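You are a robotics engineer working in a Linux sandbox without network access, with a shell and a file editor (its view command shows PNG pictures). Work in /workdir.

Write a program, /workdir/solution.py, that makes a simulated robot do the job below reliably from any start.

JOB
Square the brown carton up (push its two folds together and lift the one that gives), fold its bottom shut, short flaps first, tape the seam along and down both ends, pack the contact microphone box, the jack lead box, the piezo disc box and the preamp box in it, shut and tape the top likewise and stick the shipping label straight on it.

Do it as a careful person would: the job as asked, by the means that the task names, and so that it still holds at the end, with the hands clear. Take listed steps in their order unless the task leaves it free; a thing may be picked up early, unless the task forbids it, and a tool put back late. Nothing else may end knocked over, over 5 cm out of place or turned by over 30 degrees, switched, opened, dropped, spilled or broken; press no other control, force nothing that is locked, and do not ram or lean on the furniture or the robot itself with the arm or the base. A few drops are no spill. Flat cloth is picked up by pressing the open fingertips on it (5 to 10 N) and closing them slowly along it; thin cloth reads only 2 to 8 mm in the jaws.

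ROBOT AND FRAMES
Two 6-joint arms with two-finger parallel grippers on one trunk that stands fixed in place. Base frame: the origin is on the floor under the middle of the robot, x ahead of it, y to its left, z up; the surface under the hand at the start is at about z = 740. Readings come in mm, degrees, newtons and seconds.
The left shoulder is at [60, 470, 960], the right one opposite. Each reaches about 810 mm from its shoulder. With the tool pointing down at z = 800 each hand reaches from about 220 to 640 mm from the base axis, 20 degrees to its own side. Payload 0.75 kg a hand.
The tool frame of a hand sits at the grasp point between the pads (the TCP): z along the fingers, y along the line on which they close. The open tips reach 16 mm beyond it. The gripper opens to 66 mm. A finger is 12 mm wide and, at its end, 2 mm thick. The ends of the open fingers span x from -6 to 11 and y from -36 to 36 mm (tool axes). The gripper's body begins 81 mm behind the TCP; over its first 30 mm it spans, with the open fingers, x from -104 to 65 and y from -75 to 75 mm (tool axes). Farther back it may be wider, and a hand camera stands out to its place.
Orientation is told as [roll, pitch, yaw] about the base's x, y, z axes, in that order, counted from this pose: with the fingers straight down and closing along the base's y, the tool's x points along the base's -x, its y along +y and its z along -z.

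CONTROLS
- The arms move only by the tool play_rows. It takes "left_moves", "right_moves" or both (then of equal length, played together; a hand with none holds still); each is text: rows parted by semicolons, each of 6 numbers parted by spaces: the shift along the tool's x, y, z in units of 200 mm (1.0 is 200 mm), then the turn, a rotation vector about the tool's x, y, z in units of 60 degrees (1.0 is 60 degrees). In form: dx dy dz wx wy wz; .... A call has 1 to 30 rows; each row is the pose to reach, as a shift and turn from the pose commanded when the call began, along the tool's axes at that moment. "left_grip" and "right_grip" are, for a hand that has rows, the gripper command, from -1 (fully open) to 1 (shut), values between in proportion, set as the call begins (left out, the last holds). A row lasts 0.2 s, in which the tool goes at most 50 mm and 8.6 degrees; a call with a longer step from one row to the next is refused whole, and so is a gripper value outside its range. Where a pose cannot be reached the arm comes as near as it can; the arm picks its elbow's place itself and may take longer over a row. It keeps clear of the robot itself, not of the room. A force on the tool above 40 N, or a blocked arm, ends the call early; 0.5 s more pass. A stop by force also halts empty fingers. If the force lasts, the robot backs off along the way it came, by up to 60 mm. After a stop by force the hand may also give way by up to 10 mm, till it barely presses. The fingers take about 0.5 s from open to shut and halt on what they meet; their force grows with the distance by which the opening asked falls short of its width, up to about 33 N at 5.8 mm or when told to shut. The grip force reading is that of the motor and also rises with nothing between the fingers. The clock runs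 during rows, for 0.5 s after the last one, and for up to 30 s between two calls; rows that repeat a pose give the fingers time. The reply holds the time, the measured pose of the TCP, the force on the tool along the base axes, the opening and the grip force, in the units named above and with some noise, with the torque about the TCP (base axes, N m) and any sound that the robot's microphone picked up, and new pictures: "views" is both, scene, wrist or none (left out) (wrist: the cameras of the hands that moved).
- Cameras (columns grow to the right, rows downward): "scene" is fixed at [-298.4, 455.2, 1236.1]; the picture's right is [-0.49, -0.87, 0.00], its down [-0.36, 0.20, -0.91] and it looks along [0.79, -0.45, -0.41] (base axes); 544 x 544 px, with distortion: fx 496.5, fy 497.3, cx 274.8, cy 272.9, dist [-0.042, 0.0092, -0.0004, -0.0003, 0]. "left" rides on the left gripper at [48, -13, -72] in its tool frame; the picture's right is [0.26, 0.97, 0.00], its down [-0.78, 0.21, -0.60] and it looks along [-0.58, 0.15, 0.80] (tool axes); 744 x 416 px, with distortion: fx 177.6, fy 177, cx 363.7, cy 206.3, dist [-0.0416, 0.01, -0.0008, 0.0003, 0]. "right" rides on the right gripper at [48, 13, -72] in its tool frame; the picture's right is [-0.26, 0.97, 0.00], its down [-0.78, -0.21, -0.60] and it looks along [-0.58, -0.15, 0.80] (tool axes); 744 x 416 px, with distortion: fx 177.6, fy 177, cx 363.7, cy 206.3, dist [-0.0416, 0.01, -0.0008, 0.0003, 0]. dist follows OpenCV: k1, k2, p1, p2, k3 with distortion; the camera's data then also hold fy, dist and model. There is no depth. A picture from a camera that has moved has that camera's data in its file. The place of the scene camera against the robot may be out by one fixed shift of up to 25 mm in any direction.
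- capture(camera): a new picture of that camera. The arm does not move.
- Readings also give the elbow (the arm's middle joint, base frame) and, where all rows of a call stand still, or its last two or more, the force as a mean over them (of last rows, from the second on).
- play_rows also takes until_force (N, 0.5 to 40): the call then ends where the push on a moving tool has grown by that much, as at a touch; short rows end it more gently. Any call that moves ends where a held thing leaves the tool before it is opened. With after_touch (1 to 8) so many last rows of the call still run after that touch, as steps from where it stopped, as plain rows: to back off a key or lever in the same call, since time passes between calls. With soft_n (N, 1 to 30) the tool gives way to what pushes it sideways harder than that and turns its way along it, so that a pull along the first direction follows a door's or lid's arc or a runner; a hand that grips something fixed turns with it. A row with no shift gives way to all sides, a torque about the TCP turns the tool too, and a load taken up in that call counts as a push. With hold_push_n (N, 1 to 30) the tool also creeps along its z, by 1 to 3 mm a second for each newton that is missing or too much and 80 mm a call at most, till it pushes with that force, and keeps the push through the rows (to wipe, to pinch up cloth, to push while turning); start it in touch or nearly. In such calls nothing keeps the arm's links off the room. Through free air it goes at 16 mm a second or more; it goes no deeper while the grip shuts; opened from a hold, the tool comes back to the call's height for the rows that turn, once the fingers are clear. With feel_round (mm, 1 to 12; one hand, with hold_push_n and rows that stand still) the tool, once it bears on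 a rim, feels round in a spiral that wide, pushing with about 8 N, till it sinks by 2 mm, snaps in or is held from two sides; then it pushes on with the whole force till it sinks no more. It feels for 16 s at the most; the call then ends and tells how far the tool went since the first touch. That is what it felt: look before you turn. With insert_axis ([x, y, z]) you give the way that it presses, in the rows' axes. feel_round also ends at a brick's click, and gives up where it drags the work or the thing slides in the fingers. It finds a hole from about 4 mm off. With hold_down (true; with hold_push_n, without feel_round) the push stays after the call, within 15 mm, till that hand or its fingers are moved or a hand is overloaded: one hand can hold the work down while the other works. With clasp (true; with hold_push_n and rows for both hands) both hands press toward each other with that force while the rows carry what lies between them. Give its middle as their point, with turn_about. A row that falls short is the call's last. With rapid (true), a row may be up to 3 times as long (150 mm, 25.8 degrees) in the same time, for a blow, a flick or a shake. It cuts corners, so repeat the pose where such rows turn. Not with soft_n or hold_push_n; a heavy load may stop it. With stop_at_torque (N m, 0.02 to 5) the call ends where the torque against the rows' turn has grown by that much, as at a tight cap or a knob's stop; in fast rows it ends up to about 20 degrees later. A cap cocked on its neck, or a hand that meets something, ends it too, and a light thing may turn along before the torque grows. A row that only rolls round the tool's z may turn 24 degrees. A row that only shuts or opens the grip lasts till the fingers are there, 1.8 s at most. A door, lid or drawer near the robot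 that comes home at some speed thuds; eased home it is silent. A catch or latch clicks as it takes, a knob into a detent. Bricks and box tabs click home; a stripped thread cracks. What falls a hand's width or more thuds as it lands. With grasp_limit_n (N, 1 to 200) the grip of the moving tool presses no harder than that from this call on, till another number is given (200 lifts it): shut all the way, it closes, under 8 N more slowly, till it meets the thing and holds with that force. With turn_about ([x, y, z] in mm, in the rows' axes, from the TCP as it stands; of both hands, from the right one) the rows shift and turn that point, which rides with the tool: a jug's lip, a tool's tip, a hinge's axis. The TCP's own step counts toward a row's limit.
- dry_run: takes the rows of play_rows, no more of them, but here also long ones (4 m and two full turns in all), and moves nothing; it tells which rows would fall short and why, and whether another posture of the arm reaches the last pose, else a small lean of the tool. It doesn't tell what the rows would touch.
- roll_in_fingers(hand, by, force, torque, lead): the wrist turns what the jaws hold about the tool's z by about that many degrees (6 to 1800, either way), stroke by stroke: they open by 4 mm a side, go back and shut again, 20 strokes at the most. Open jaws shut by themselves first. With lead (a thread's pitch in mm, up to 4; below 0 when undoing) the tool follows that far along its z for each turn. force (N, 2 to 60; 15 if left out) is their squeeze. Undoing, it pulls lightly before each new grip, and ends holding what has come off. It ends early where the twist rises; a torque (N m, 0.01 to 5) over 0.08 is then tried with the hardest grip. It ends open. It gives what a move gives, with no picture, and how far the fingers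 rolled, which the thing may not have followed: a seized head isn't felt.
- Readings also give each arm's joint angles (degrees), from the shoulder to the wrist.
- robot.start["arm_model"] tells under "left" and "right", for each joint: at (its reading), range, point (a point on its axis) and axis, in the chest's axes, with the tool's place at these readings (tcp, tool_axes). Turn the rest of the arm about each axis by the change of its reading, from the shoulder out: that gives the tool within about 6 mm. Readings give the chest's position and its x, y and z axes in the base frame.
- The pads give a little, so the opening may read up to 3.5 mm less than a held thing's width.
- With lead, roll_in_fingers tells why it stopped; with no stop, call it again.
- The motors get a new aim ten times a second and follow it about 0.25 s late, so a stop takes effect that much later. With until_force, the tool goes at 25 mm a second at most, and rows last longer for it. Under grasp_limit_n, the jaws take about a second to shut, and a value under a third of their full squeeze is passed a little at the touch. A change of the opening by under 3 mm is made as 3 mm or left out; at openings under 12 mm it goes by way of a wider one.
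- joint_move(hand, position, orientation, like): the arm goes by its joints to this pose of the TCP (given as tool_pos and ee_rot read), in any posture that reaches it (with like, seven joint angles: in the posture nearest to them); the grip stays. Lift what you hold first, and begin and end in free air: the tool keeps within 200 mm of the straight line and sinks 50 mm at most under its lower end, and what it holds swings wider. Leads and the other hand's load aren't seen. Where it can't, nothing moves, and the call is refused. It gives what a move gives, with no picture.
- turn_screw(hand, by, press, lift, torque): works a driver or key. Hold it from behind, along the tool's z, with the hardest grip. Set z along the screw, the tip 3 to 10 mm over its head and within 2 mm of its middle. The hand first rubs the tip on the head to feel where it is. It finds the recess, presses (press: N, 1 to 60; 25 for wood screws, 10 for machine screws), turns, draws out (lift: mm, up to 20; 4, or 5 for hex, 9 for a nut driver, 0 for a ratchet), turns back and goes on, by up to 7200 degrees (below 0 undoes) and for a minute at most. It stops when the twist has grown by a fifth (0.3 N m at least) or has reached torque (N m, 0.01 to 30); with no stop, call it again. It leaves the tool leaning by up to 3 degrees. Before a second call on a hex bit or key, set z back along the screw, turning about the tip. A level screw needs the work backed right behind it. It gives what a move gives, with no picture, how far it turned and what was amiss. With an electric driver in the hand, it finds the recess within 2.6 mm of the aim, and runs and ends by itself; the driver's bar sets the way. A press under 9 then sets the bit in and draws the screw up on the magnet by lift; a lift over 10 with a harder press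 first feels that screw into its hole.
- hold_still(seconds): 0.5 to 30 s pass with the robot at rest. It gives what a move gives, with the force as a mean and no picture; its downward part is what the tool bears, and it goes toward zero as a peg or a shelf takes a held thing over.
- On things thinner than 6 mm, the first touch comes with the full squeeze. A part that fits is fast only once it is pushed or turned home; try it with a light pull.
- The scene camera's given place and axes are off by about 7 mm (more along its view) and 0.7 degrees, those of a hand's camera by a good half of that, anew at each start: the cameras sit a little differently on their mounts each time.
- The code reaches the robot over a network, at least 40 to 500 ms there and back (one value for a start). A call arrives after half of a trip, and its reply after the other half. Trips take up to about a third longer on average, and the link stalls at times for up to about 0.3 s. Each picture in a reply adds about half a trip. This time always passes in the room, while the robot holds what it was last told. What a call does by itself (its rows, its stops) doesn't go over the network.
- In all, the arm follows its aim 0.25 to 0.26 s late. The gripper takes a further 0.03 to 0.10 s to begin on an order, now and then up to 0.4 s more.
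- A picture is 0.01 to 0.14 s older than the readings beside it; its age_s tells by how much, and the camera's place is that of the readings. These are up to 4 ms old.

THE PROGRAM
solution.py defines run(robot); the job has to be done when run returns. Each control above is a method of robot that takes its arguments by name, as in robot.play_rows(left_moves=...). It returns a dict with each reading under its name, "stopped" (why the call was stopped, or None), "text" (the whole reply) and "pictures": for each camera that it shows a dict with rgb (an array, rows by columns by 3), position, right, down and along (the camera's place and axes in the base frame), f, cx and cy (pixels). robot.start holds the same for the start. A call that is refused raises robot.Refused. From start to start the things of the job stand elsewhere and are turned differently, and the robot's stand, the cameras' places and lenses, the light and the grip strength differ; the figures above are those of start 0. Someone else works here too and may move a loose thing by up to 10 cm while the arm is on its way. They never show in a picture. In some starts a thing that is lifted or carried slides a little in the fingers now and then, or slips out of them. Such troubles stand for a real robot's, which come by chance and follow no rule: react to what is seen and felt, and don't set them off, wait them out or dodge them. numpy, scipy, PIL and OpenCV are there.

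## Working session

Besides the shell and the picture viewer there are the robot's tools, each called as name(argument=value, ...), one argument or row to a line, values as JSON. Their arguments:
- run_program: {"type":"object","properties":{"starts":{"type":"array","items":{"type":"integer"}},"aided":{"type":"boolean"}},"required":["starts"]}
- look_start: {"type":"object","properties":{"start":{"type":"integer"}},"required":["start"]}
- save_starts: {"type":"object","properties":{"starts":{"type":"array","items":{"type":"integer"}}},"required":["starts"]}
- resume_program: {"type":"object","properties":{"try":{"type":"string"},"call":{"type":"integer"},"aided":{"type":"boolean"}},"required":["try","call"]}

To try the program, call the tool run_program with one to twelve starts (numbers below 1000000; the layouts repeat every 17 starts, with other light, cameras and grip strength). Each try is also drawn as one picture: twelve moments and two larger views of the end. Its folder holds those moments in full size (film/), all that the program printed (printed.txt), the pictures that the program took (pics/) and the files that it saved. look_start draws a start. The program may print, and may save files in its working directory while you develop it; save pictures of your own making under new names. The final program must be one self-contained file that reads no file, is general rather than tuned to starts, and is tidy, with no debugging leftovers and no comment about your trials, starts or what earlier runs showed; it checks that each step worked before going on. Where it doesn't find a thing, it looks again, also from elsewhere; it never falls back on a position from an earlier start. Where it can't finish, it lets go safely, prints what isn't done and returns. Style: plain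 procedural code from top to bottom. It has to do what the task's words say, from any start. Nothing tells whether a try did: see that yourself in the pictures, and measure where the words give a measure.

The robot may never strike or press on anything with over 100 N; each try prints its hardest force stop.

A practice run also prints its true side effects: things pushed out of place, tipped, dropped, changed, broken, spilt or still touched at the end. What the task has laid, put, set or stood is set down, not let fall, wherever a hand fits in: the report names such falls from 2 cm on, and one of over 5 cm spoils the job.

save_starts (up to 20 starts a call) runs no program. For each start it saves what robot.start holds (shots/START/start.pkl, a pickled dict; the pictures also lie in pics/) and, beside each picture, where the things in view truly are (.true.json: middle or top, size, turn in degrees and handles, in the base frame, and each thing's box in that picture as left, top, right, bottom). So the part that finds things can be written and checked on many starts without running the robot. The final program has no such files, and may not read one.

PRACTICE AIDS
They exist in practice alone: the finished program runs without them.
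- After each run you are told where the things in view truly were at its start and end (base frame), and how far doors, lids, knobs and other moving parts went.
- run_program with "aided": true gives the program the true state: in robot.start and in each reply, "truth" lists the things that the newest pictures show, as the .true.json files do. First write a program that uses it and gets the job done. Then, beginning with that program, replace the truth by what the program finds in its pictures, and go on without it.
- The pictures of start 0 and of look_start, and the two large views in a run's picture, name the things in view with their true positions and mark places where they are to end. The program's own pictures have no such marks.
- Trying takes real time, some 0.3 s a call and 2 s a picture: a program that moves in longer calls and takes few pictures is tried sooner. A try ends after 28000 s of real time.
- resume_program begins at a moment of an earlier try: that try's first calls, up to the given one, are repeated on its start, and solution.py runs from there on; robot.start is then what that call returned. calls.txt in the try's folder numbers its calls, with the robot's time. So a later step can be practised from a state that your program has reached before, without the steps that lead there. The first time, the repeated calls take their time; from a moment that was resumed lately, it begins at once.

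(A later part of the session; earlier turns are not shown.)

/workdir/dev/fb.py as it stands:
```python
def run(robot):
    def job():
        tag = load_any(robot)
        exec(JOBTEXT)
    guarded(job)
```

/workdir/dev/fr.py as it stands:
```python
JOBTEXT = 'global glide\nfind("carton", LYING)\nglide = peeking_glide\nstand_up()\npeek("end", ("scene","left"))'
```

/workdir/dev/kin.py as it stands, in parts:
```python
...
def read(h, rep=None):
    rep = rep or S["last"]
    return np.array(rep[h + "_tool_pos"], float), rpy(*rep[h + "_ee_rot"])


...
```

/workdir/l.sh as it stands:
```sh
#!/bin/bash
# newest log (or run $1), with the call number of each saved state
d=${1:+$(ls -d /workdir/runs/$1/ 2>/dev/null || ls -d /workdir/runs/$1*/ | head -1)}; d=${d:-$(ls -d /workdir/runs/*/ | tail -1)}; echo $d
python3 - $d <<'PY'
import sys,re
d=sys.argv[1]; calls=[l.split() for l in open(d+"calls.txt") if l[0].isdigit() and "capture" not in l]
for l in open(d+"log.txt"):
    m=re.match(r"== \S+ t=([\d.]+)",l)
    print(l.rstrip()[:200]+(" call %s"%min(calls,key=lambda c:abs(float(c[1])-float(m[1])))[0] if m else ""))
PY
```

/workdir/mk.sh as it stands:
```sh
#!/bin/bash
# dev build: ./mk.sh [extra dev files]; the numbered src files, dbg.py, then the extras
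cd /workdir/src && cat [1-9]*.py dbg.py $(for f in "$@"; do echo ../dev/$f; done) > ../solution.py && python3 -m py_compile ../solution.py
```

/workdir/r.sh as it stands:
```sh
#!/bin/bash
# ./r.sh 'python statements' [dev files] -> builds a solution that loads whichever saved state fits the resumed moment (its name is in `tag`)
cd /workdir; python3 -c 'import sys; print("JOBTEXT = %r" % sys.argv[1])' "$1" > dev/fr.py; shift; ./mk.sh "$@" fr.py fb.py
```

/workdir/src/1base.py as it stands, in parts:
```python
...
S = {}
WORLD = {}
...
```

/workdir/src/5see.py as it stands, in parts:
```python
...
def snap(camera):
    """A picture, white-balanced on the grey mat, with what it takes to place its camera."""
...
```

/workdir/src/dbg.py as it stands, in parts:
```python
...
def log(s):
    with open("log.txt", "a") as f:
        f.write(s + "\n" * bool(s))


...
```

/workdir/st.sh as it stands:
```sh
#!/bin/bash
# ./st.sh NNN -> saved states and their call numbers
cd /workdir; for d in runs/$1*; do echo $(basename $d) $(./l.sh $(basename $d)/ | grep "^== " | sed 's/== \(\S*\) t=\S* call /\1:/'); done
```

```bash
cd /workdir && cat > dev/far2.py <<'E'
import sys,re,glob
import numpy as np
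pat=re.compile(r"^\s+(-?\d+)\s+(-?\d+)\s+(-?\d+) read \[(-?\d+),(-?\d+),(-?\d+)\] F \[.*?\] w ([\d.]+)(?: true \[(-?\d+),(-?\d+),(-?\d+)\] lean (-?\d+) tip (-?\d+))?(?: c \[(-?\d+),(-?\d+)\])? L\[.*?\]\s*(.*)")
for run in sys.argv[1:]:
  for d in sorted(glob.glob("runs/%s*"%run)):
    try: T=open(d+"/log.txt").read()
    except FileNotFoundError: continue
    for m0 in re.finditer("== gun",T):
        top="== s7" in T[:m0.start()]
        blk=T[m0.start():].split("== taped")[0]
        rows=[m for m in map(pat.match,blk.splitlines()) if m]
        far=[m for m in rows if (int(m[1]),int(m[3]))==(120,57)][:3]
        pre=[m for m in rows if (int(m[1]),int(m[3]))==(122,53)]
        if len(far)<3 or not far[2][9] or not pre[0][9]: continue
        rest=float(rows[0][7])
        see=re.findall(r"carton [\d.]+\*? \[.*?\] phi (\d+) th (\d+) .*yaw (-?\d+) tilt \d+(?: phi -?\d+)? th (\d+)",blk.split("120 -12")[0])[-1]
        near=[m for m in rows if (int(m[1]),int(m[2]))==(-120,-32)][0]
        g=re.findall(r"grasp (\[.*?\]) (\[.*?\])",blk)[-1]
        f=lambda m:"%3d/%3d/%.1f/t%s/l%s"%(int(m[5]),int(m[9])-int(m[14] or 0),float(m[7])-rest,m[12],m[11])
        print(d[5:].replace("start","").ljust(8),"T" if top else "B","phi %s th %s | yaw %s th %s"%see,"near %.1f"%(float(near[7])-rest),"|",f(pre[0]),f(far[0]),f(far[2]),"rips",sum(len(re.findall(r"\br|Sr|r\b",m[15].replace("snap",""))) for m in far), re.sub(" +"," ",g[1]))
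E
python3 dev/far2.py 105 107 108
```

```text
105_18   B phi 147 th 91 | yaw -33 th 91 near 1.5 |   0/-10/0.3/t-0/l52  -5/ -6/1.5/t0/l51   2/ -3/1.5/t0/l52 rips 2 [125.7 33.8 134. ]
105_18   T phi 140 th 90 | yaw -40 th 90 near 1.2 |   0/ -3/0.0/t-0/l52   0/  1/1.2/t-1/l52   8/  9/1.2/t-1/l52 rips 3 [130.9 33.6 134.2]
105_19   B phi 144 th 94 | yaw -36 th 92 near 1.0 |   4/ -3/0.0/t-0/l53   6/  5/0.7/t-0/l52   8/  3/0.7/t-1/l51 rips 1 [133.8 32.8 129.6]
105_19   T phi 140 th 89 | yaw -39 th 91 near 1.0 |  -1/ -6/0.0/t-0/l52   0/  0/0.7/t-1/l52   6/ -2/1.0/t0/l52 rips 2 [130.4 31.5 136.3]
105_20   B phi 144 th 90 | yaw -37 th 91 near 2.0 |  -1/ -6/0.0/t-1/l53  -1/ -7/0.8/t-0/l53   1/-10/1.6/t2/l54 rips 2 [158. 34.5 91.9]
105_20   T phi 142 th 89 | yaw -39 th 90 near 0.4 |   0/  1/0.0/t-1/l53  -1/ -6/1.2/t-1/l53   2/ -7/1.6/t1/l53 rips 2 [156.8 34.5 91.5]
105_21   B phi 143 th 90 | yaw -38 th 89 near 1.7 |   4/ -5/0.0/t-0/l52   4/ -4/0.6/t-0/l52   9/  0/1.0/t-1/l52 rips 1 [133. 33. 130.7]
105_21   T phi 139 th 93 | yaw -42 th 89 near 1.3 |   3/  0/0.0/t-0/l53   2/ -5/1.0/t0/l53   2/-10/1.7/t3/l53 rips 2 [157.9 34.6 89.1]
105_22   B phi 143 th 93 | yaw -36 th 92 near 1.1 |  -1/-19/0.0/t-0/l53  -2/-16/1.1/t0/l52   3/-24/2.6/t3/l50 rips 0 [158.6 35. 88.6]
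105_22   B phi 144 th 94 | yaw -36 th 92 near 1.5 |   2/ -6/0.0/t0/l53   2/ -3/1.1/t0/l53   0/ -9/1.5/t3/l54 rips 2 [158.1 35.1 89.4]
105_22   B phi 144 th 94 | yaw -36 th 92 near 1.1 |   4/  3/0.0/t-0/l52   4/ -1/0.7/t0/l53   0/-10/1.5/t3/l53 rips 2 [158.3 32.9 88.4]
105_22   T phi 141 th 89 | yaw -39 th 91 near 0.3 |   0/  1/0.0/t-1/l52   0/  2/1.1/t-1/l53   1/ -1/1.5/t1/l53 rips 2 [156.8 35. 87.6]
105_26   B phi 143 th 92 | yaw -37 th 92 near 2.0 |  -1/-19/0.0/t1/l52  -1/ -8/0.8/t0/l52  -1/-18/1.2/t3/l53 rips 2 [162. 31.4 93.2]
105_26   T phi 141 th 89 | yaw -39 th 91 near 0.8 |  -1/  0/0.0/t-1/l52  -1/ -1/0.8/t-1/l52   1/ -2/1.2/t1/l53 rips 2 [158.7 30.8 93.4]
105_30   B phi 143 th 90 | yaw -37 th 88 near 1.6 |   1/ -5/0.0/t0/l52   1/ -3/1.0/t-0/l51   2/ -6/1.6/t1/l51 rips 2 [134.7 30.4 130.1]
105_30   T phi 138 th 92 | yaw -42 th 88 near 1.7 |   3/  3/0.0/t-0/l52   2/ -4/1.1/t1/l51   8/ -3/1.4/t1/l51 rips 3 [133.5 30.7 131.1]
105_31   B phi 144 th 92 | yaw -36 th 92 near 2.0 |   1/ -1/0.0/t-1/l52   1/ -1/1.5/t-0/l51   6/  2/1.7/t-0/l50 rips 2 [133. 32.1 125.8]
105_31   T phi 141 th 89 | yaw -39 th 91 near 1.5 |   0/ -4/0.0/t-0/l52   0/  0/1.6/t-0/l50   8/  6/1.6/t-1/l51 rips 2 [134.3 32.1 129.4]
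105_40   B phi 148 th 89 | yaw -34 th 91 near 1.5 |   6/ -2/0.0/t1/l53   6/  2/1.1/t0/l51   1/ -2/1.1/t1/l51 rips 2 [130.7 28.9 143.9]
105_40   T phi 141 th 90 | yaw -39 th 90 near 1.5 |   1/  3/0.0/t-0/l51   2/  5/1.5/t-0/l50   7/  8/1.5/t-0/l51 rips 3 [127.1 31.8 138.4]
105_41   B phi 142 th 94 | yaw -38 th 92 near 1.0 |   1/  0/0.0/t-0/l53   2/ -2/1.0/t0/l52   1/ -9/1.7/t3/l52 rips 2 [149.4 35.3 103.1]
105_41   T phi 141 th 88 | yaw -38 th 92 near 0.5 |   0/  2/0.0/t-0/l53   1/  2/0.8/t-1/l53   0/  0/1.2/t1/l54 rips 2 [149.9 35. 103.3]
105_42   B phi 142 th 91 | yaw -38 th 90 near 1.8 |   2/ -7/0.0/t-0/l53   3/ -7/1.0/t-0/l52  11/ -2/1.2/t-2/l51 rips 1 [135.2 32.1 130. ]
105_42   T phi 139 th 88 | yaw -41 th 90 near 1.6 |   1/  0/0.0/t0/l53   0/ -2/0.8/t0/l53  12/ 10/0.8/t-1/l52 rips 1 [135.5 32.1 130.3]
105_45   B phi 143 th 90 | yaw -36 th 92 near 0.5 |   1/ -9/0.0/t-0/l51   2/ -8/1.0/t-1/l50   1/-12/1.3/t2/l52 rips 2 [151.9 33.6 106.1]
105_45   T phi 143 th 88 | yaw -38 th 91 near 0.3 |  -2/-11/0.0/t-0/l51  -2/-11/1.2/t-1/l50   1/ -9/1.3/t1/l50 rips 2 [152.4 33.5 105.7]
107_212  B phi 142 th 92 | yaw -38 th 92 near 1.9 |   0/-17/0.0/t-0/l53   0/-10/0.8/t0/l53   0/-14/1.5/t3/l54 rips 2 [158. 34.5 92.7]
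107_212  T phi 140 th 89 | yaw -40 th 92 near 0.8 |  -1/ -3/0.0/t0/l54  -1/ -2/0.8/t-0/l54   3/ -2/1.1/t1/l54 rips 2 [158.3 34.2 90.6]
107_215  B phi 145 th 88 | yaw -36 th 89 near 0.7 |   2/ -7/0.0/t-0/l52   2/ -3/0.9/t-1/l51   1/ -9/1.4/t2/l52 rips 2 [150. 32.1 100.7]
107_215  T phi 140 th 91 | yaw -41 th 88 near 0.7 |   0/ -3/0.0/t-0/l52   1/ -4/0.6/t-0/l52   2/ -5/0.9/t1/l53 rips 2 [149.4 32. 103.9]
107_216  B phi 143 th 91 | yaw -36 th 92 near 0.8 |   4/  0/0.0/t-0/l52   4/  6/1.1/t-1/l52   6/  5/1.1/t-1/l51 rips 1 [126.7 32.2 137.4]
107_216  T phi 139 th 90 | yaw -40 th 91 near 0.8 |   3/  0/0.0/t-1/l52   2/  0/1.1/t-0/l52   4/  1/1.3/t0/l51 rips 2 [130.1 32.4 132.1]
107_217  B phi 144 th 91 | yaw -36 th 92 near 1.9 |  -3/ -5/0.0/t0/l52  -4/-16/2.1/t2/l49   0/-23/2.9/t5/l49 rips 1 [158. 34.2 91.5]
107_217  B phi 144 th 91 | yaw -36 th 91 near 1.6 |   1/ -2/0.0/t1/l53   1/ -6/1.1/t1/l51   4/ -5/1.6/t2/l52 rips 2 [134.8 33.3 131.3]
107_217  T phi 140 th 90 | yaw -41 th 91 near 2.1 |  -1/  1/0.0/t0/l53  -2/-10/1.3/t1/l53   4/-10/2.1/t3/l51 rips 1 [163.1 30.8 102.8]
107_218  B phi 143 th 92 | yaw -36 th 91 near 1.9 |  -1/  0/0.0/t-0/l51  -1/ -9/1.5/t2/l50   0/-11/1.9/t3/l50 rips 2 [156.6 32. 95.2]
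107_218  T phi 139 th 90 | yaw -40 th 90 near 1.5 |   0/ -2/0.0/t-0/l52   1/ -2/0.8/t-0/l53  13/  9/1.1/t-1/l52 rips 1 [130. 33. 134.5]
107_218  T phi 139 th 90 | yaw -40 th 90 near 1.9 |   1/  6/0.0/t-1/l52   2/  5/0.8/t-1/l53   9/ 11/0.8/t-0/l52 rips 1 [143.4 32.8 118.4]
107_219  B phi 143 th 93 | yaw -37 th 92 near 1.6 |   1/  1/0.0/t0/l52   1/ -3/0.9/t1/l52   0/-10/1.6/t3/l52 rips 2 [159.1 31.5 96.3]
107_219  T phi 140 th 89 | yaw -40 th 91 near 1.2 |  -2/ -1/0.0/t1/l52  -1/ -3/0.9/t1/l52   0/ -6/1.2/t3/l52 rips 3 [158.9 30.4 96.9]
107_220  B phi 144 th 90 | yaw -36 th 90 near 1.2 |   3/ -4/0.0/t-0/l53   1/ -5/1.2/t-1/l52   6/ -1/1.2/t-0/l52 rips 2 [133.4 34.4 130.9]
107_220  T phi 140 th 92 | yaw -40 th 89 near 1.2 |   1/ -5/0.0/t-1/l52   2/ -4/1.2/t-0/l51   5/ -1/1.2/t-0/l52 rips 3 [132.1 34.1 132.5]
107_232  B phi 143 th 93 | yaw -37 th 92 near 1.2 |   4/ -2/0.0/t-0/l52   3/ -1/1.2/t0/l51   4/ -1/1.2/t0/l51 rips 2 [132.4 33. 132.5]
107_232  T phi 141 th 88 | yaw -39 th 92 near 0.9 |   1/ -4/-0.3/t-0/l52   2/  0/0.9/t-0/l52   7/  0/1.2/t1/l51 rips 2 [134. 32.7 132.2]
108_233  B phi 143 th 90 | yaw -37 th 91 near 1.9 |   3/ -5/0.0/t0/l52   5/  2/1.4/t-0/l52  12/  8/1.4/t-1/l50 rips 0 [135.7 28. 136.7]
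108_233  T phi 141 th 89 | yaw -39 th 90 near 1.9 |   4/  4/0.0/t-1/l53   3/  4/1.3/t-1/l52   9/  9/1.4/t-1/l51 rips 0 [134.8 27.8 137.1]
108_233  T phi 141 th 89 | yaw -39 th 90 near 1.7 |   0/ -1/0.2/t-1/l51  -2/ -3/1.9/t-0/l50   4/  2/1.9/t0/l51 rips 2 [132.1 31. 128.6]
108_234  B phi 143 th 93 | yaw -37 th 92 near 1.7 |   4/  3/0.0/t1/l53   3/  3/1.2/t1/l52   8/  8/1.3/t0/l51 rips 2 [130.9 32. 134.2]
108_234  T phi 140 th 89 | yaw -40 th 92 near 1.5 |   1/  0/0.0/t0/l52   2/  4/1.3/t-0/l50   7/  8/1.5/t-0/l51 rips 2 [132. 31.9 132.8]
108_235  B phi 146 th 92 | yaw -34 th 91 near 1.1 |   0/  2/0.0/t-1/l52   0/  0/0.8/t-2/l52   0/-10/1.1/t0/l53 rips 2 [149.5 31.6 108.8]
108_235  T phi 140 th 89 | yaw -40 th 91 near 1.1 |   0/ -3/0.0/t-0/l52   0/ -4/0.6/t-0/l52   1/ -7/1.1/t2/l52 rips 2 [158.3 29.9 95.1]
108_237  B phi 143 th 89 | yaw -37 th 88 near 1.6 |  -1/ -1/0.0/t-1/l52  -1/ -6/0.8/t-0/l52   2/ -9/1.5/t2/l52 rips 2 [162.9 32.8 90.1]
108_237  T phi 141 th 93 | yaw -39 th 87 near 1.6 |  -4/-10/0.0/t-0/l51  -3/-19/1.3/t2/l51   2/-27/1.8/t4/l50 rips 1 [161.3 31.7 96.7]
108_237  T phi 141 th 94 | yaw -39 th 87 near 1.6 |  -2/ -9/0.1/t1/l52  -3/-18/1.4/t2/l51   1/-26/1.9/t4/l51 rips 1 [162.1 32.7 93.3]
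108_237  T phi 141 th 94 | yaw -39 th 87 near 1.9 |  -2/ -6/0.1/t-0/l52  -1/-17/1.7/t2/l49   2/-26/2.0/t5/l49 rips 1 [159.2 32.9 95.3]
108_237  T phi 141 th 94 | yaw -39 th 87 near 1.8 |  -3/ -6/0.0/t-0/l53  -3/-25/2.4/t3/l47   6/-24/2.7/t4/l47 rips 1 [160.6 32.1 89.9]
108_237  T phi 141 th 94 | yaw -39 th 87 near 2.1 |  -3/ -5/0.0/t-0/l52  -3/-20/1.9/t2/l48   4/-23/2.3/t4/l49 rips 1 [162.3 32. 90.4]
108_238  B phi 141 th 91 | yaw -38 th 91 near 2.3 |   1/ -1/0.0/t-0/l52   2/  1/1.0/t-0/l53   1/-10/1.7/t3/l52 rips 2 [160.2 34.2 88.6]
108_238  T phi 140 th 90 | yaw -40 th 90 near 1.0 |  -2/ -5/0.0/t0/l52  -2/-11/1.0/t1/l52   0/-14/1.5/t3/l51 rips 2 [159.9 31.9 91.5]
108_239  B phi 141 th 93 | yaw -38 th 92 near 0.6 |   5/ -9/0.0/t-1/l52   4/-10/0.6/t-1/l52   6/-13/1.1/t-1/l50 rips 1 [126.2 33.9 137.6]
108_239  B phi 142 th 93 | yaw -38 th 92 near 0.9 |   5/ -5/0.0/t-0/l52   6/  1/0.6/t-1/l53   9/  4/0.6/t-2/l52 rips 1 [129.4 33.7 137.1]
108_239  B phi 142 th 93 | yaw -37 th 92 near 1.6 |   6/-12/0.0/t1/l53   7/-11/0.4/t1/l53  10/-11/0.6/t0/l52 rips 1 [128.2 34.3 136.1]
108_239  B phi 142 th 93 | yaw -37 th 92 near 1.1 |   6/ -5/0.0/t-0/l52   7/ -3/0.6/t-1/l52   3/ -7/1.1/t-1/l50 rips 3 [126. 34.6 136.4]
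108_239  T phi 142 th 89 | yaw -39 th 92 near 0.6 |   1/  3/0.0/t-1/l52   2/  6/0.6/t-1/l52   5/  6/0.9/t0/l52 rips 2 [124.8 34.4 136.9]
108_240  B phi 143 th 93 | yaw -36 th 92 near 1.1 |  -2/  1/0.2/t0/l51  -3/ -5/0.9/t1/l51   0/ -8/1.5/t2/l51 rips 2 [157.9 31.9 95.3]
108_240  T phi 142 th 89 | yaw -38 th 92 near 1.1 |  -7/ -5/0.2/t1/l52  -7/ -8/1.3/t1/l51   2/ -6/1.5/t2/l50 rips 3 [158. 30.7 93.4]
108_241  B phi 144 th 91 | yaw -37 th 92 near 0.6 |   1/ -5/0.0/t-1/l52   1/ -8/1.0/t-0/l51   3/ -7/1.3/t1/l52 rips 2 [156.7 31.9 95.4]
108_241  T phi 141 th 89 | yaw -39 th 91 near 0.6 |   2/ -7/0.0/t-1/l53   1/-12/1.3/t-0/l52   2/-20/2.0/t3/l52 rips 1 [158.4 34.8 93.7]
108_241  T phi 141 th 90 | yaw -39 th 91 near 0.6 |  -2/ -6/0.0/t-1/l51  -1/ -9/1.3/t-0/l50   0/-12/1.6/t2/l51 rips 3 [157.2 32.2 95.1]
108_242  B phi 143 th 92 | yaw -37 th 92 near 1.2 |   0/ -9/0.0/t0/l50  -1/-10/1.0/t1/l51   0/-22/1.7/t5/l51 rips 2 [156.9 32.2 100.3]
108_242  T phi 140 th 87 | yaw -40 th 92 near 1.2 |   0/  1/0.0/t0/l53   0/  1/0.8/t-0/l54   1/ -4/1.0/t2/l54 rips 2 [156.9 34.2 93.6]
108_243  B phi 143 th 91 | yaw -37 th 91 near 2.0 |   0/ -6/0.0/t0/l51  -1/-10/1.3/t1/l50   4/-12/1.6/t2/l50 rips 2 [157.6 30.6 91.9]
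108_243  T phi 140 th 90 | yaw -40 th 90 near 1.6 |   2/ -2/0.0/t-0/l51   2/  1/1.3/t-0/l50  10/  7/1.3/t-1/l50 rips 1 [134.8 31.6 132.9]
108_244  B phi 144 th 91 | yaw -37 th 92 near 1.7 |  -3/-24/0.1/t1/l50  -6/-27/2.0/t1/l48   1/-33/3.0/t3/l48 rips 0 [126. 32.7 135.5]
108_244  B phi 144 th 91 | yaw -37 th 92 near 1.3 |   3/ -8/0.0/t1/l51   3/-14/1.5/t3/l49   1/-22/1.9/t5/l49 rips 1 [155.2 32.3 100.6]
108_244  B phi 144 th 90 | yaw -37 th 92 near 1.5 |   1/-13/0.0/t2/l52   1/-20/1.9/t4/l48   1/-25/2.2/t5/l48 rips 1 [157.2 32.2 96.7]
108_244  B phi 144 th 91 | yaw -37 th 92 near 1.9 |   4/-11/0.0/t2/l53   5/-20/1.5/t4/l51   4/-26/1.7/t6/l51 rips 1 [149.6 29.7 120. ]
108_244  B phi 144 th 90 | yaw -36 th 92 near 1.7 |   7/ -6/0.0/t0/l53   5/-10/1.1/t2/l52   4/-16/1.5/t3/l51 rips 2 [147.7 29.8 122.8]
108_244  T phi 142 th 88 | yaw -39 th 92 near 1.3 |  -1/  0/0.0/t-1/l51  -1/ -3/1.5/t-0/l49   1/ -6/1.9/t2/l50 rips 3 [155.7 32.1 97.5]
```

```bash
cd /workdir && cat src/5see.py; cat dev/rep.py | head -50; ./st.sh 108 | cut -c1-200
```

```text
# ---------------------------------------------------------------- seeing

HUES = {"carton": [(36, 16, 0.16, 1)], "gun": [(0, 13, 0.3, 1), (29, 10, 0.58, 1), (27, 14, 0.13, 0.4)],
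        "contact microphone box": [(148, 28, 0.2, 1)], "jack lead box": [(212, 22, 0.27, 1)],
        "piezo disc box": [(53, 11, 0.42, 1)], "preamp box": [(357, 16, 0.2, 1)]}
OPPONENTS = V((0.12, 0.2, 0.06), (1, -1, 0), (0.5, 0.5, -1))


def ramp(x, low, high):
    return np.clip((x - low) / (high - low), 0, 1)


def likeness(name, rgb):
    """From 0 to 1, how much each pixel of a picture has the thing's colour."""
    hue, saturation, value = np.moveaxis(cv2.cvtColor(rgb.astype(np.float32), cv2.COLOR_RGB2HSV), -1, 0)
    if name == "label":
        return ramp(value, 130, 200) * ramp(saturation, 0.25, 0.13)
    saturation = saturation * (1 + ramp(value, 225, 250))
    shades = [weight * ramp(np.abs(wrap(hue - middle)), 1.4 * width, 0.8 * width) * ramp(saturation, 0.7 * least, 1.3 * least)
              for middle, width, least, weight in HUES[name]]
    return ramp(value, 12, 35) * np.max(shades, axis=0)


def eye(view):
    """The calibrated place and axes of the camera that took a view."""
    c = view["camera"]
    p, R = fk(c, view["arms"][c][0] + S["offset"][c]) if c in HANDS else (ZERO, np.eye(3))
    place, axes = S["seat"][c]
    return p + R @ (place + S["mount"][c][:3]), R @ axes @ spin(S["mount"][c][3:])


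def project(view, points):
    p, R = eye(view)
    local = (points - p) @ R
    x, y = np.moveaxis(np.clip(local[..., :2] / np.maximum(local[..., 2:], 1e-3), -3, 3), -1, 0)
    (k1, k2, p1, p2, k3), r2, K = view["dist"], x * x + y * y, view["lens"]
    gain = 1 + r2 * (k1 + r2 * (k2 + r2 * k3))
    return np.stack([K[0, 2] + K[0, 0] * (x * gain + 2 * p1 * x * y + p2 * (r2 + 2 * x * x)),
                     K[1, 2] + K[1, 1] * (y * gain + 2 * p2 * x * y + p1 * (r2 + 2 * y * y))], axis=-1)


def rays(view, pixels):
    flat = cv2.undistortPoints(pixels.reshape(-1, 1, 2).astype(float), view["lens"], view["dist"])[:, 0]
    ways = np.c_[flat, np.ones(len(flat))] @ eye(view)[1].T
    return ways / np.linalg.norm(ways, axis=1)[:, None]


def sample(image, pixels, outside=0):
    return cv2.remap(image, pixels.astype(np.float32), None, cv2.INTER_LINEAR, borderValue=outside)


def cast(origin, ways, solids):
    """How far each ray goes before it meets one of the solids."""
    normals, offsets, firsts = solids
    slope = ways @ normals.T + 1e-12
    t = (offsets - normals @ origin) / slope
    enter = np.maximum.reduceat(np.where(slope < 0, t, -1e9), firsts, axis=1)
    leave = np.minimum.reduceat(np.where(slope > 0, t, 1e9), firsts, axis=1)
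    return np.where((enter < leave) & (enter > 0), enter, 1e4).min(axis=1)


def mask(view):
    """Note how far each pixel of a view sees before the robot is in the way; gives the pixels that see the table."""
    size = view["rgb"].shape
    grid = np.mgrid[1.5:size[0]:4, 1.5:size[1]:4][::-1].transpose(1, 2, 0)
    origin, ways, body, parts = eye(view)[0], rays(view, grid), [], FIXTURES[1:]
    for h, (angles, width) in view["arms"].items():
        parts += finger_parts(fk(h, angles + S["offset"][h]), width)
        if h != view["camera"]:
            body += list(balls(h, angles + S["offset"][h], width)[2 * len(FINGER_BALLS):] - np.r_[origin, -5])
    body = np.array(body)
    along = ways @ body[:, :3].T
    meets = (along > 0) & (np.sum(body[:, :3] ** 2, axis=1) - along ** 2 < body[:, 3] ** 2)
    free = np.minimum(np.where(meets, along, 1e4).min(axis=1), cast(origin, ways, planes(parts)))
    view["free"] = cv2.resize(cv2.erode(free.reshape(grid.shape[:2]), np.ones((3, 3))), size[1::-1],
                              interpolation=cv2.INTER_NEAREST).astype(np.float32)
    return grid.reshape(-1, 2)[cast(origin, ways, planes(FIXTURES[:1])) < free]


def snap(camera):
    """A picture, white-balanced on the grey mat, with what it takes to place its camera."""
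    reply = S["robot"].capture(camera=camera)
    picture = reply["pictures"][camera]
    if camera not in S["seat"]:
        p, R = reading(camera) if camera in HANDS else (ZERO, np.eye(3))
        S["seat"][camera] = (R.T @ (picture["position"] - p),
                             R.T @ np.column_stack([picture["right"], picture["down"], picture["along"]]))
    view = dict(camera=camera, arms={h: (motors(h), opening(h)) for h in HANDS},
                rgb=np.array(picture["rgb"], np.float32), dist=np.array(picture.get("dist", np.zeros(5)), float),
                lens=V((picture["f"], 0, picture["cx"]), (0, picture.get("fy", picture["f"]), picture["cy"]), (0, 0, 1)))
    columns, rows = mask(view).astype(int).T
    colours = view["rgb"][rows, columns]
    grey = colours[(np.ptp(colours, axis=1) < 0.27 * colours.max(axis=1)) & (colours.max(axis=1) < 240)
                   & (colours.min(axis=1) > 70) & (colours[:, 2] > 0.87 * colours[:, 0])]
    S["cast"].setdefault(camera, [np.ones((1, 3))]).append(grey / grey.mean(axis=1, keepdims=True))
    view["rgb"] /= np.median(np.vstack(S["cast"][camera][:12]), axis=0)
    view["free"] *= camera not in S["blind"]
    keep_shot(camera, reply)  #dbg
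    return view


def contour(name, view, alone=False):
    """The edge points of a thing that a view shows as the border of a coloured face.

    Gives their numbers, their pixels, the way out of the face, and whether the thing ends there.
    """
    parts, origin = parts_of(name, WORLD[name]), eye(view)[0]
    points = edge_points(parts)
    ways = np.vstack([shape["ways"] @ R.T for shape, p, R in parts])
    normals = np.vstack([shape["normals"][shape["faces"]] @ R.T for shape, p, R in parts])
    distance = np.linalg.norm(points - origin, axis=1)
    sight = (points - origin) / distance[:, None]
    shown = (np.sum(normals * sight[:, None], axis=2) < 0) & np.vstack([shape["broad"][shape["faces"]] for shape, p, R in parts])
    pixels = project(view, points)
    if alone:
        clear = cast(origin, sight, planes(parts)) > distance - 3
    else:
        clear = np.minimum(cast(origin, sight, obstacles(props=False)), sample(view["free"], pixels[None])[0]) > distance - 3
    ids = np.flatnonzero((shown.sum(axis=1) == 1) & clear)
    if not len(ids):
        return ids, pixels[ids], pixels[ids], clear[ids]
    pixels, outward = pixels[ids], normals[ids, shown[ids, 0].astype(int)]
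    out = (project(view, points[ids] + ways[ids]) - pixels) @ V((0, 1), (-1, 0))
    out *= (np.sign(np.sum(out * (project(view, points[ids] + outward) - pixels), axis=1)) / (np.linalg.norm(out, axis=1) + 1e-9))[:, None]
    inside, outside = (cast(origin, rays(view, pixels + k * out), planes(parts)) < distance[ids] + 400 for k in (-3, 4))
    return ids[inside], pixels[inside], out[inside], ~outside[inside]


def edges_near(name, view, pixels, out, scale, span=10):
    """Across each contour point: where colour edges lie (in steps of `scale` pixels) and how well they suit."""
    across = np.arange(-span - 3, span + 4) * scale
    image = cv2.GaussianBlur(view["rgb"], (0, 0), 0.5 * scale)
    lines = pixels[:, None] + across[:, None] * out[:, None]
    beside = (out @ V((0, 1), (-1, 0)))[:, None] * 1.5 * scale
    colours = sum(sample(image, lines + k * beside) for k in (-1, 0, 1)) / 3
    like, shades = likeness(name, colours), colours @ OPPONENTS.T
    step = np.linalg.norm(shades[:, 2:] - shades[:, :-2], axis=2)
    before, here, after = step[:, 1:-3], step[:, 2:-2], step[:, 3:-1]
    inside, outside = np.maximum(like[:, :-6], like[:, 1:-5]), np.minimum(like[:, 5:-1], like[:, 6:])
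    seen = sample(view["free"], lines) > 150
    suit = (here > before) * (here >= after) * here / (here + 15) * inside * (1 - 0.65 * outside) * seen[:, :-6] * seen[:, 6:]
    return np.arange(-span, span + 1) + np.clip(0.5 * (after - before) / (2 * here - after - before + 1e-6), -0.5, 0.5), suit


def refine(names, views, unknowns, scales):
    """Fit unknowns, each (holder, key, spread), so that the things' edges lie on those in the views."""
    spreads, total = V(*[spread for holder, key, spread in unknowns]), np.zeros(len(unknowns))
    for scale in scales:
        seen = [(name, view, *contour(name, view)[:3]) for name in names for view in views]
        seen = [entry for entry in seen if len(entry[2])]
        if not seen:
            return

        def across():
            points = {name: edge_points(parts_of(name, WORLD[name])) for name in names}
            return np.concatenate([np.sum((project(view, points[name][ids]) - pixels) * out, axis=1)
                                   for name, view, ids, pixels, out in seen]) / scale

        slopes = []
        for holder, key, spread in unknowns:
            holder[key] += 0.01 * spread
            slopes.append(across() / 0.01)
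            holder[key] -= 0.01 * spread
        J, change = np.transpose(slopes), np.zeros(len(unknowns))
        places, suit = map(np.vstack, zip(*[edges_near(name, view, pixels, out, scale) for name, view, ids, pixels, out in seen]))
        for width in (4.5, 3.5, 2.6, 2, 1.5, 1.2, 1.2):
            weights = suit * np.exp(-0.5 * ((places - (J @ change)[:, None]) / width) ** 2)
            weights /= (weights.sum(axis=1, keepdims=True) + 0.25) * 2 * width ** 2
            change = np.linalg.solve((J.T * weights.sum(axis=1)) @ J + np.eye(len(unknowns)),
                                     J.T @ np.sum(weights * places, axis=1) - total)
        total += change
        for (holder, key, spread), amount in zip(unknowns, change * spreads):
            holder[key] += amount


def matches(name, views, scale=1):
    """For each point of a thing's visible outline, whether it lies on a suitable edge. Glare on a box's top tells nothing."""
    found, heights = [], edge_points(parts_of(name, WORLD[name]))[:, 2]
    for view in views:
        ids, pixels, out, ends = contour(name, view)
        if ends.any():
            good = edges_near(name, view, pixels, out, scale, 2)[1].max(axis=1) > 0.15
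            white = likeness("label", sample(view["rgb"], (pixels - 3 * out)[None]))[0] > 0.5
            found += list(good[ends & (good | ~(white & (heights[ids] > heights.mean() + 6) & (name in BOXES)))])
    return np.array(found)


def support(name, views):
    found = matches(name, views)
    return found.sum() / (len(found) + 6)


def try_angles(flap, views):
    """Find how far a flap has sprung back toward upright. Its present angle stays unless another suits the views clearly better."""
    c, scores = WORLD["carton"], {}
    for angle in (c[flap], *np.arange(min(c[flap], 0) - 8, max(c[flap], 0) + 9, 8)):
        c[flap] = angle
        scores.setdefault(angle, np.sum(matches("carton", views, 2) - 0.7) + (0 if scores else 4))
    c[flap] = max(scores, key=scores.get)


def search(name, views, radius, turns):
    """The places (x, y, phi) round a thing's present one where its outline best parts its colour from the rest."""
    thing, step = WORLD[name], max(radius / 22, 5)
    shifts = np.mgrid[-radius:radius + 1:step, -radius:radius + 1:step, 0:1].reshape(3, -1).T
    maps = [cv2.GaussianBlur(np.where(view["free"] > 300, likeness(name, view["rgb"]), 0).astype(np.float32), (0, 0), 1.5)
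            for view in views]
    first, found = thing["phi"], []
    for turn in turns:
        thing["phi"] = first + turn
        points, score = edge_points(parts_of(name, thing)), np.zeros(len(shifts))
        for view, like in zip(views, maps):
            origin = eye(view)[0]
            ids, pixels, out, ends = contour(name, view, alone=True)
            if ends.any():
                pick = np.flatnonzero(ends)[::1 + ends.sum() // 60]
                moved = points[ids[pick]] + shifts[:, None]
                margin = out[pick] * (1.4 * step * view["lens"][0, 0] / np.linalg.norm(moved - origin, axis=2))[..., None]
                pixels = project(view, moved)
                seen = sample(view["free"], pixels + margin) > 300
                score += np.mean(seen * (sample(like, pixels - margin) - sample(like, pixels + margin)), axis=1)
        found += [(score[i], V(thing["x"], thing["y"], thing["phi"]) + shifts[i]) for i in np.argsort(-score)[:30]]
    thing["phi"], best = first, []
    for score, place in sorted(found, key=lambda entry: -entry[0]):
        if all(norm(place - other_place) > 25 for other_place in best):
            best.append(place)
    return best[:3]


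"""Replay saved shots through snap()."""
import glob, sys, os
os.chdir('/workdir')
for f in sorted(glob.glob('src/[1-9]*.py')) + ['src/dbg.py']: exec(compile(open(f).read(), f, 'exec'))
np.set_printoptions(precision=1, suppress=True, linewidth=200)
def to_rpy(R): return Rotation.from_matrix(R @ DOWNWARD).as_euler("xyz", degrees=True)
def reply_of(shot):
    r = dict(time_s=shot.get('t', 0), pictures={shot['cam']: shot['pic']}, truth=shot['truth'])
    for h in HANDS:
        p, R = fk(h, shot['motors'][h])
        r.update({h + "_tool_pos": p, h + "_ee_rot": to_rpy(R), h + "_joint angles": np.insert(shot['motors'][h], 2, 0), h + "_grip_width": shot['width'][h]})
    return r
class Replay:
    def __init__(s, shots): s.start = reply_of(shots[0])
    def capture(s, camera):
        S['last'] = reply_of(s.shot); return dict(pictures=S['last']['pictures'], truth=s.shot['truth'])
def view_of(shot):
    S['robot'].shot = shot
    return snap(shot['cam'])
def load_shots(path):
    shots = pickle.load(open(path, 'rb'))
    for x in shots:
        if x['pic']['rgb'].ndim == 1: x['pic']['rgb'] = cv2.imdecode(x['pic']['rgb'], -1)
    begin(Replay(shots)); return shots
def truths(shots):
    return {t['name']: t for s in shots for t in s['truth'] or []}
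def calib(shots, views):
    c = WORLD["carton"] = dict(x=450, y=-20, z=0, phi=90, theta=2, tilt=0, lower=0, upper0=0, upper1=0, upper2=0, upper3=0)
    c['x'], c['y'], c['phi'] = search("carton", views[:1], 200, range(-20, 21, 10))[0]
    unk = [(c,'x',15),(c,'y',15),(c,'phi',5)]
    refine(["carton"], views[:1], unk, (3,2,1))
    unk += [(S['offset'][h], i, sp) for h in HANDS for i, sp in enumerate((1,.5,.5,3,2,3))] + [(S['mount'][h], i, sp) for h in HANDS for i, sp in enumerate((4,4,4,.3,.3,.3))] + [(S['mount']['scene'], i, sp) for i, sp in enumerate((12,12,12,.7,.7,.7))]
    refine(["carton"], views[:1]+views[3:], unk, (6,4,3,2))
    for v in views: mask(v)
    refine(["carton"], views[:1]+views[3:], unk, (1,1,1))
    return unk
def crop(view, name, half=70, zoom=3):
    im = overlay(view, [name], zoom); u = project(view, edge_points(parts_of(name, WORLD[name]))).mean(0)
    return cv2.getRectSubPix(im, (2*half*zoom, 2*half*zoom), tuple(float(v) for v in u*zoom))

def load_run(run):
    shots = load_shots("runs/%s/shots.pkl" % run)
    state, world = pickle.load(open(max(glob.glob("runs/%s/state_*.pkl" % run), key=os.path.getmtime), "rb"))
    for k in ("offset", "mount", "seat", "cast", "props"): S[k] = state[k]
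    return shots
def set_world(shot):
    WORLD.clear(); WORLD.update({k: dict(v) for k, v in shot["world"].items()}); upgrade(WORLD["carton"])
def carton_truth(shots):
    """middle, phi of the long walls, theta"""
    W = {k.replace("brown carton", "").strip(): v for k, v in truths(shots).items() if k.startswith("brown carton")}
108_start233 s0:1 s1:50 spread:68 s2:90 s3:105 s4:121 shut:147 gun:158 taped:254 s5:271 flipped:290 s6:310 con:343 jac:370 pie:394 pre:421 s7:425 s8:456 shut+:481 gun+:496 taped+:581 shut++:608 gun++:
108_start234 s0:1 s1:53 spread:66 s2:85 s3:101 s4:119 shut:155 gun:169 taped:251 s5:270 flipped:289 s6:308 con:341 jac:365 pie:390 pre:420 s7:424 s8:457 shut+:489 gun+:502 taped+:584 gun++:612 taped++
108_start235 s0:1 s1:48 spread:63 s2:85 s3:102 s4:140 shut:177 gun:190 taped:273 s5:291 flipped:310 s6:330 con:364 jac:395 pie:421 pre:450 s7:454 s8:471 shut+:505 gun+:519 taped+:596 s9:614 label:644
108_start236 s0:1 s1:52 spread:70 spread+:121
108_start237 s0:1 s1:48 spread:63 s2:82 s3:99 s4:149 shut:225 gun:236 taped:315 s5:332 flipped:348 s6:366 con:394 jac:420 pie:447 pre:471 s7:475 s8:504 shut+:536 gun+:549 taped+:639 shut++:659 gun++:6
108_start238 s0:1 s1:49 spread:64 s2:84 s3:100 s4:119 shut:151 gun:165 taped:250 s5:267 flipped:286 s6:305 con:332 jac:363 pie:391 pre:415 s7:419 s8:436 shut+:468 gun+:484 taped+:562 s9:579 label:607
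108_start239 s0:1 s1:49 spread:63 s2:83 s3:101 s4:121 shut:157 gun:172 taped:265 shut+:289 gun+:303 taped+:385 shut++:406 gun++:419 taped++:513 shut+++:538 gun+++:552 taped+++:615 shut++++:638 gun++++
108_start240 s0:1 s1:51 spread:63 s2:83 s3:99 s4:117 shut:150 gun:163 taped:245 s5:264 flipped:282 s6:302 con:329 jac:357 pie:382 pre:414 s7:418 s8:451 shut+:487 gun+:502 taped+:587 s9:603 label:632
108_start241 s0:1 s1:48 spread:60 s2:81 s3:97 s4:113 shut:152 gun:163 taped:238 s5:254 flipped:270 s6:288 con:315 jac:346 pie:371 pre:403 s7:407 s8:440 shut+:472 gun+:488 taped+:581 shut++:602 gun++:6
108_start242 s0:1 s1:52 spread:66 s2:86 s3:102 s4:119 shut:154 gun:182 taped:265 s5:281 flipped:300 s6:320 con:355 jac:382 pie:411 pre:437 s7:441 s8:472 shut+:505 gun+:518 taped+:596 s9:613 label:640
108_start243 s0:1 s1:49 spread:64 s2:84 s3:100 s4:117 shut:150 gun:163 taped:241 s5:258 flipped:277 s6:298 con:325 jac:353 pie:382 pre:409 s7:413 s8:430 shut+:464 gun+:481 taped+:562 s9:578 label:606
108_start244 s0:1 s1:50 spread:68 s2:90 s3:106 s4:123 shut:154 gun:167 taped:280 shut+:302 gun+:313 taped+:405 shut++:430 gun++:441 taped++:535 shut+++:560 gun+++:571 taped+++:651 shut++++:672 gun++++
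```

```bash
cd /workdir && cat > dev/p2.py <<'E'
_true_roller = true_roller
def true_roller(tag, top, u, cam="scene"):
    _true_roller(tag, top, u, cam)
    if int(tag.split()[0]) >= 40 and int(tag.split()[0]) < 140:
        view = snap("right"); S["shots"].pop()
        view["rgb"] = np.clip(view["rgb"], 0, 255).astype(np.uint8)
        S.setdefault("probes", []).append(dict(view=view, grasp=S["grasp"]["right"], line=open("log.txt").read().splitlines()[-1], last={k: v for k, v in S["last"].items() if k not in ("pictures", "truth")}, world={k: dict(v) for k, v in WORLD.items()}))
        pickle.dump((S["probes"], {k: S[k] for k in ("offset", "mount", "seat", "cast", "props", "blind")}), open("probes.pkl", "wb"))
E
./r.sh 'log(str(tape_seam(7.5)))' p2.py; ./st.sh 107 | grep -E "217|218" | cut -c1-150
```

```text
107_start217 s0:1 s1:52 spread:67 s2:87 s3:103 s4:121 shut:158 gun:174 taped:253 shut+:274 gun+:283 taped+:362 s5:380 flipped:396 s6:414 con:446 jac:4
107_start218 s0:1 s1:49 spread:64 s2:84 s3:100 s4:121 shut:152 gun:167 taped:247 s5:266 flipped:285 s6:305 con:335 jac:365 pie:392 pre:423 s7:427 s8:4
```

resume_program(
  try="108_start244",
  call=167,
  aided=true,
)

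```text
start 244: the program ran to its end; ended at 518 s after 136 calls; force stops 0; side effects: pk carton back is still touched; pk carton back bottom is still touched; pk gun is still touched; picture: runs/110_start244/film.png
truly, at the start (base frame, mm): brown carton middle [425.0, 85.0, 742.0], turned -90.0 degrees; contact microphone box middle [520.0, 455.0, 763.0], turned 92.0 degrees; brown carton inside top [382.0, 85.0, 818.0], turned -90.0 degrees; jack lead box middle [394.0, 381.0, 765.0], turned 175.0 degrees; piezo disc box middle [557.0, 289.0, 763.0], turned -170.0 degrees; preamp box middle [310.0, 347.0, 766.0], turned 160.0 degrees; shipping label middle [437.0, -427.0, 815.0], turned -81.0 degrees; order board middle [452.0, 339.0, 744.0], turned -96.0 degrees; brown carton back bottom flap middle [338.0, -65.0, 751.0], turned to 0.0 degrees (shut 90.0, open 0.0); brown carton left bottom flap middle [342.0, 115.0, 748.0], turned to 0.0 degrees (shut 90.0, open 0.0); brown carton left wall middle [425.0, 115.0, 748.0], turned to 2.0 degrees (shut 90.0, open 0.0); brown carton back wall middle [425.0, -65.0, 751.0], turned to 178.0 degrees (shut 90.0, open 0.0); brown carton front bottom flap middle [338.0, 85.0, 742.0], turned to 0.0 degrees (shut 90.0, open 0.0); brown carton left top flap middle [507.0, 115.0, 748.0], turned to 0.0 degrees (shut 90.0, open 0.0); brown carton front top flap middle [511.0, 85.0, 742.0], turned to 0.0 degrees (shut 90.0, open 0.0); brown carton back top flap middle [511.0, -65.0, 751.0], turned to 0.0 degrees (shut 90.0, open 0.0)
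truly, at the end (base frame, mm): brown carton middle [341.0, -102.0, 864.0], turned -37.0 degrees; contact microphone box middle [520.0, 455.0, 763.0], turned 92.0 degrees; brown carton inside top [387.0, -40.0, 906.0], turned -37.0 degrees; jack lead box middle [394.0, 381.0, 765.0], turned 175.0 degrees; piezo disc box middle [557.0, 289.0, 763.0], turned -170.0 degrees; preamp box middle [310.0, 347.0, 766.0], turned 160.0 degrees; shipping label middle [437.0, -427.0, 815.0], turned -81.0 degrees; brown carton back bottom flap middle [405.0, -6.0, 912.0], turned to 90.3 degrees (shut 90.0, open 0.0); brown carton back wall middle [428.0, 25.0, 864.0], turned to 87.9 degrees (shut 90.0, open 0.0); red tape gun middle [265.0, 41.0, 1087.0], turned -45.0 degrees; brown carton left bottom flap middle [330.0, 4.0, 908.0], turned to 90.0 degrees (shut 90.0, open 0.0); brown carton right bottom flap middle [439.0, -81.0, 908.0], turned to 90.1 degrees (shut 90.0, open 0.0); brown carton front bottom flap middle [364.0, -71.0, 912.0], turned to 90.1 degrees (shut 90.0, open 0.0); brown carton left wall middle [299.0, 26.0, 864.0], turned to 92.1 degrees (shut 90.0, open 0.0); brown carton back top flap middle [428.0, 25.0, 778.0], turned to 0.2 degrees (shut 90.0, open 0.0); brown carton right wall middle [470.0, -102.0, 864.0], turned to 92.1 degrees (shut 90.0, open 0.0)
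truly, parts that move: brown carton back bottom flap turns from 90 (shut) to 0 (open) degrees: 0 at the start, -19.8 to 90.3 on the way, 90.3 at the end; brown carton left bottom flap turns from 90 (shut) to 0 (open) degrees: 0 at the start, 0 to 149.6 on the way, 90 at the end; brown carton left wall turns from 90 (shut) to 0 (open) degrees: 2 at the start, 2 to 135 on the way, 92.1 at the end; brown carton back wall turns from 90 (shut) to 0 (open) degrees: 178 at the start, 45 to 178 on the way, 87.9 at the end; brown carton front bottom flap turns from 90 (shut) to 0 (open) degrees: 0 at the start, -1.5 to 90.3 on the way, 90.1 at the end; brown carton left top flap turns from 90 (shut) to 0 (open) degrees: 0 at the start, -1.4 to 0 on the way, -1.3 at the end; brown carton front top flap turns from 90 (shut) to 0 (open) degrees: 0 at the start, 0 to 9 on the way, 9 at the end; brown carton back top flap turns from 90 (shut) to 0 (open) degrees: 0 at the start, -4.4 to 4.2 on the way, 0.2 at the end
```

resume_program(
  try="108_start239",
  call=172,
  aided=true,
)

```text
start 239: the program ran to its end; ended at 423 s after 110 calls; force stops 0; side effects: pk carton back bottom is still touched; pk gun is still touched; picture: runs/111_start239/film.png
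truly, at the start (base frame, mm): brown carton middle [474.0, 35.0, 742.0], turned -90.0 degrees; contact microphone box middle [589.0, 403.0, 766.0], turned 26.0 degrees; brown carton inside top [432.0, 35.0, 818.0], turned -90.0 degrees; jack lead box middle [510.0, 260.0, 765.0], turned 84.0 degrees; piezo disc box middle [629.0, 251.0, 760.0], turned -130.0 degrees; preamp box middle [358.0, 365.0, 766.0], turned 18.0 degrees; shipping label middle [500.0, -476.0, 815.0], turned -92.0 degrees; brown carton back bottom flap middle [388.0, -115.0, 751.0], turned to 0.0 degrees (shut 90.0, open 0.0); brown carton left bottom flap middle [392.0, 65.0, 748.0], turned to 0.0 degrees (shut 90.0, open 0.0); order board middle [466.0, 313.0, 744.0], turned -99.0 degrees; brown carton left wall middle [474.0, 65.0, 748.0], turned to 2.0 degrees (shut 90.0, open 0.0); brown carton front bottom flap middle [388.0, 35.0, 742.0], turned to 0.0 degrees (shut 90.0, open 0.0); brown carton back wall middle [475.0, -115.0, 751.0], turned to 178.0 degrees (shut 90.0, open 0.0); brown carton left top flap middle [557.0, 65.0, 748.0], turned to 0.0 degrees (shut 90.0, open 0.0); brown carton front top flap middle [561.0, 35.0, 742.0], turned to 0.0 degrees (shut 90.0, open 0.0); brown carton back top flap middle [561.0, -115.0, 751.0], turned to 0.0 degrees (shut 90.0, open 0.0)
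truly, at the end (base frame, mm): contact microphone box middle [589.0, 403.0, 766.0], turned 26.0 degrees; brown carton inside top [402.0, -18.0, 904.0], turned -38.0 degrees; jack lead box middle [510.0, 260.0, 765.0], turned 84.0 degrees; piezo disc box middle [629.0, 251.0, 760.0], turned -130.0 degrees; preamp box middle [358.0, 365.0, 766.0], turned 18.0 degrees; shipping label middle [500.0, -476.0, 815.0], turned -92.0 degrees; brown carton back bottom flap middle [422.0, 16.0, 909.0], turned to 90.4 degrees (shut 90.0, open 0.0); brown carton left bottom flap middle [347.0, 26.0, 905.0], turned to 92.1 degrees (shut 90.0, open 0.0); red tape gun middle [271.0, 54.0, 1097.0], turned -25.0 degrees; brown carton back wall middle [444.0, 45.0, 860.0], turned to 88.1 degrees (shut 90.0, open 0.0); brown carton front bottom flap middle [379.0, -49.0, 911.0], turned to 90.3 degrees (shut 90.0, open 0.0); brown carton right bottom flap middle [454.0, -60.0, 905.0], turned to 90.9 degrees (shut 90.0, open 0.0); brown carton left wall middle [315.0, 48.0, 862.0], turned to 91.9 degrees (shut 90.0, open 0.0); brown carton right wall middle [485.0, -82.0, 862.0], turned to 91.9 degrees (shut 90.0, open 0.0); brown carton back top flap middle [436.0, 34.0, 776.0], turned to 18.7 degrees (shut 90.0, open 0.0); brown carton left top flap middle [313.0, 46.0, 779.0], turned to -1.3 degrees (shut 90.0, open 0.0)
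truly, parts that move: brown carton back bottom flap turns from 90 (shut) to 0 (open) degrees: 0 at the start, -22.3 to 90.4 on the way, 90.4 at the end; brown carton left bottom flap turns from 90 (shut) to 0 (open) degrees: 0 at the start, -0.8 to 152.5 on the way, 92.1 at the end; brown carton left wall turns from 90 (shut) to 0 (open) degrees: 2 at the start, 2 to 135 on the way, 91.9 at the end; brown carton front bottom flap turns from 90 (shut) to 0 (open) degrees: 0 at the start, 0 to 90.4 on the way, 90.3 at the end; brown carton back wall turns from 90 (shut) to 0 (open) degrees: 178 at the start, 45 to 178 on the way, 88.1 at the end; brown carton left top flap turns from 90 (shut) to 0 (open) degrees: 0 at the start, -1.7 to 0 on the way, -1.3 at the end; brown carton front top flap turns from 90 (shut) to 0 (open) degrees: 0 at the start, 0 to 10.4 on the way, 5.3 at the end; brown carton back top flap turns from 90 (shut) to 0 (open) degrees: 0 at the start, -1.3 to 18.7 on the way, 18.7 at the end
```

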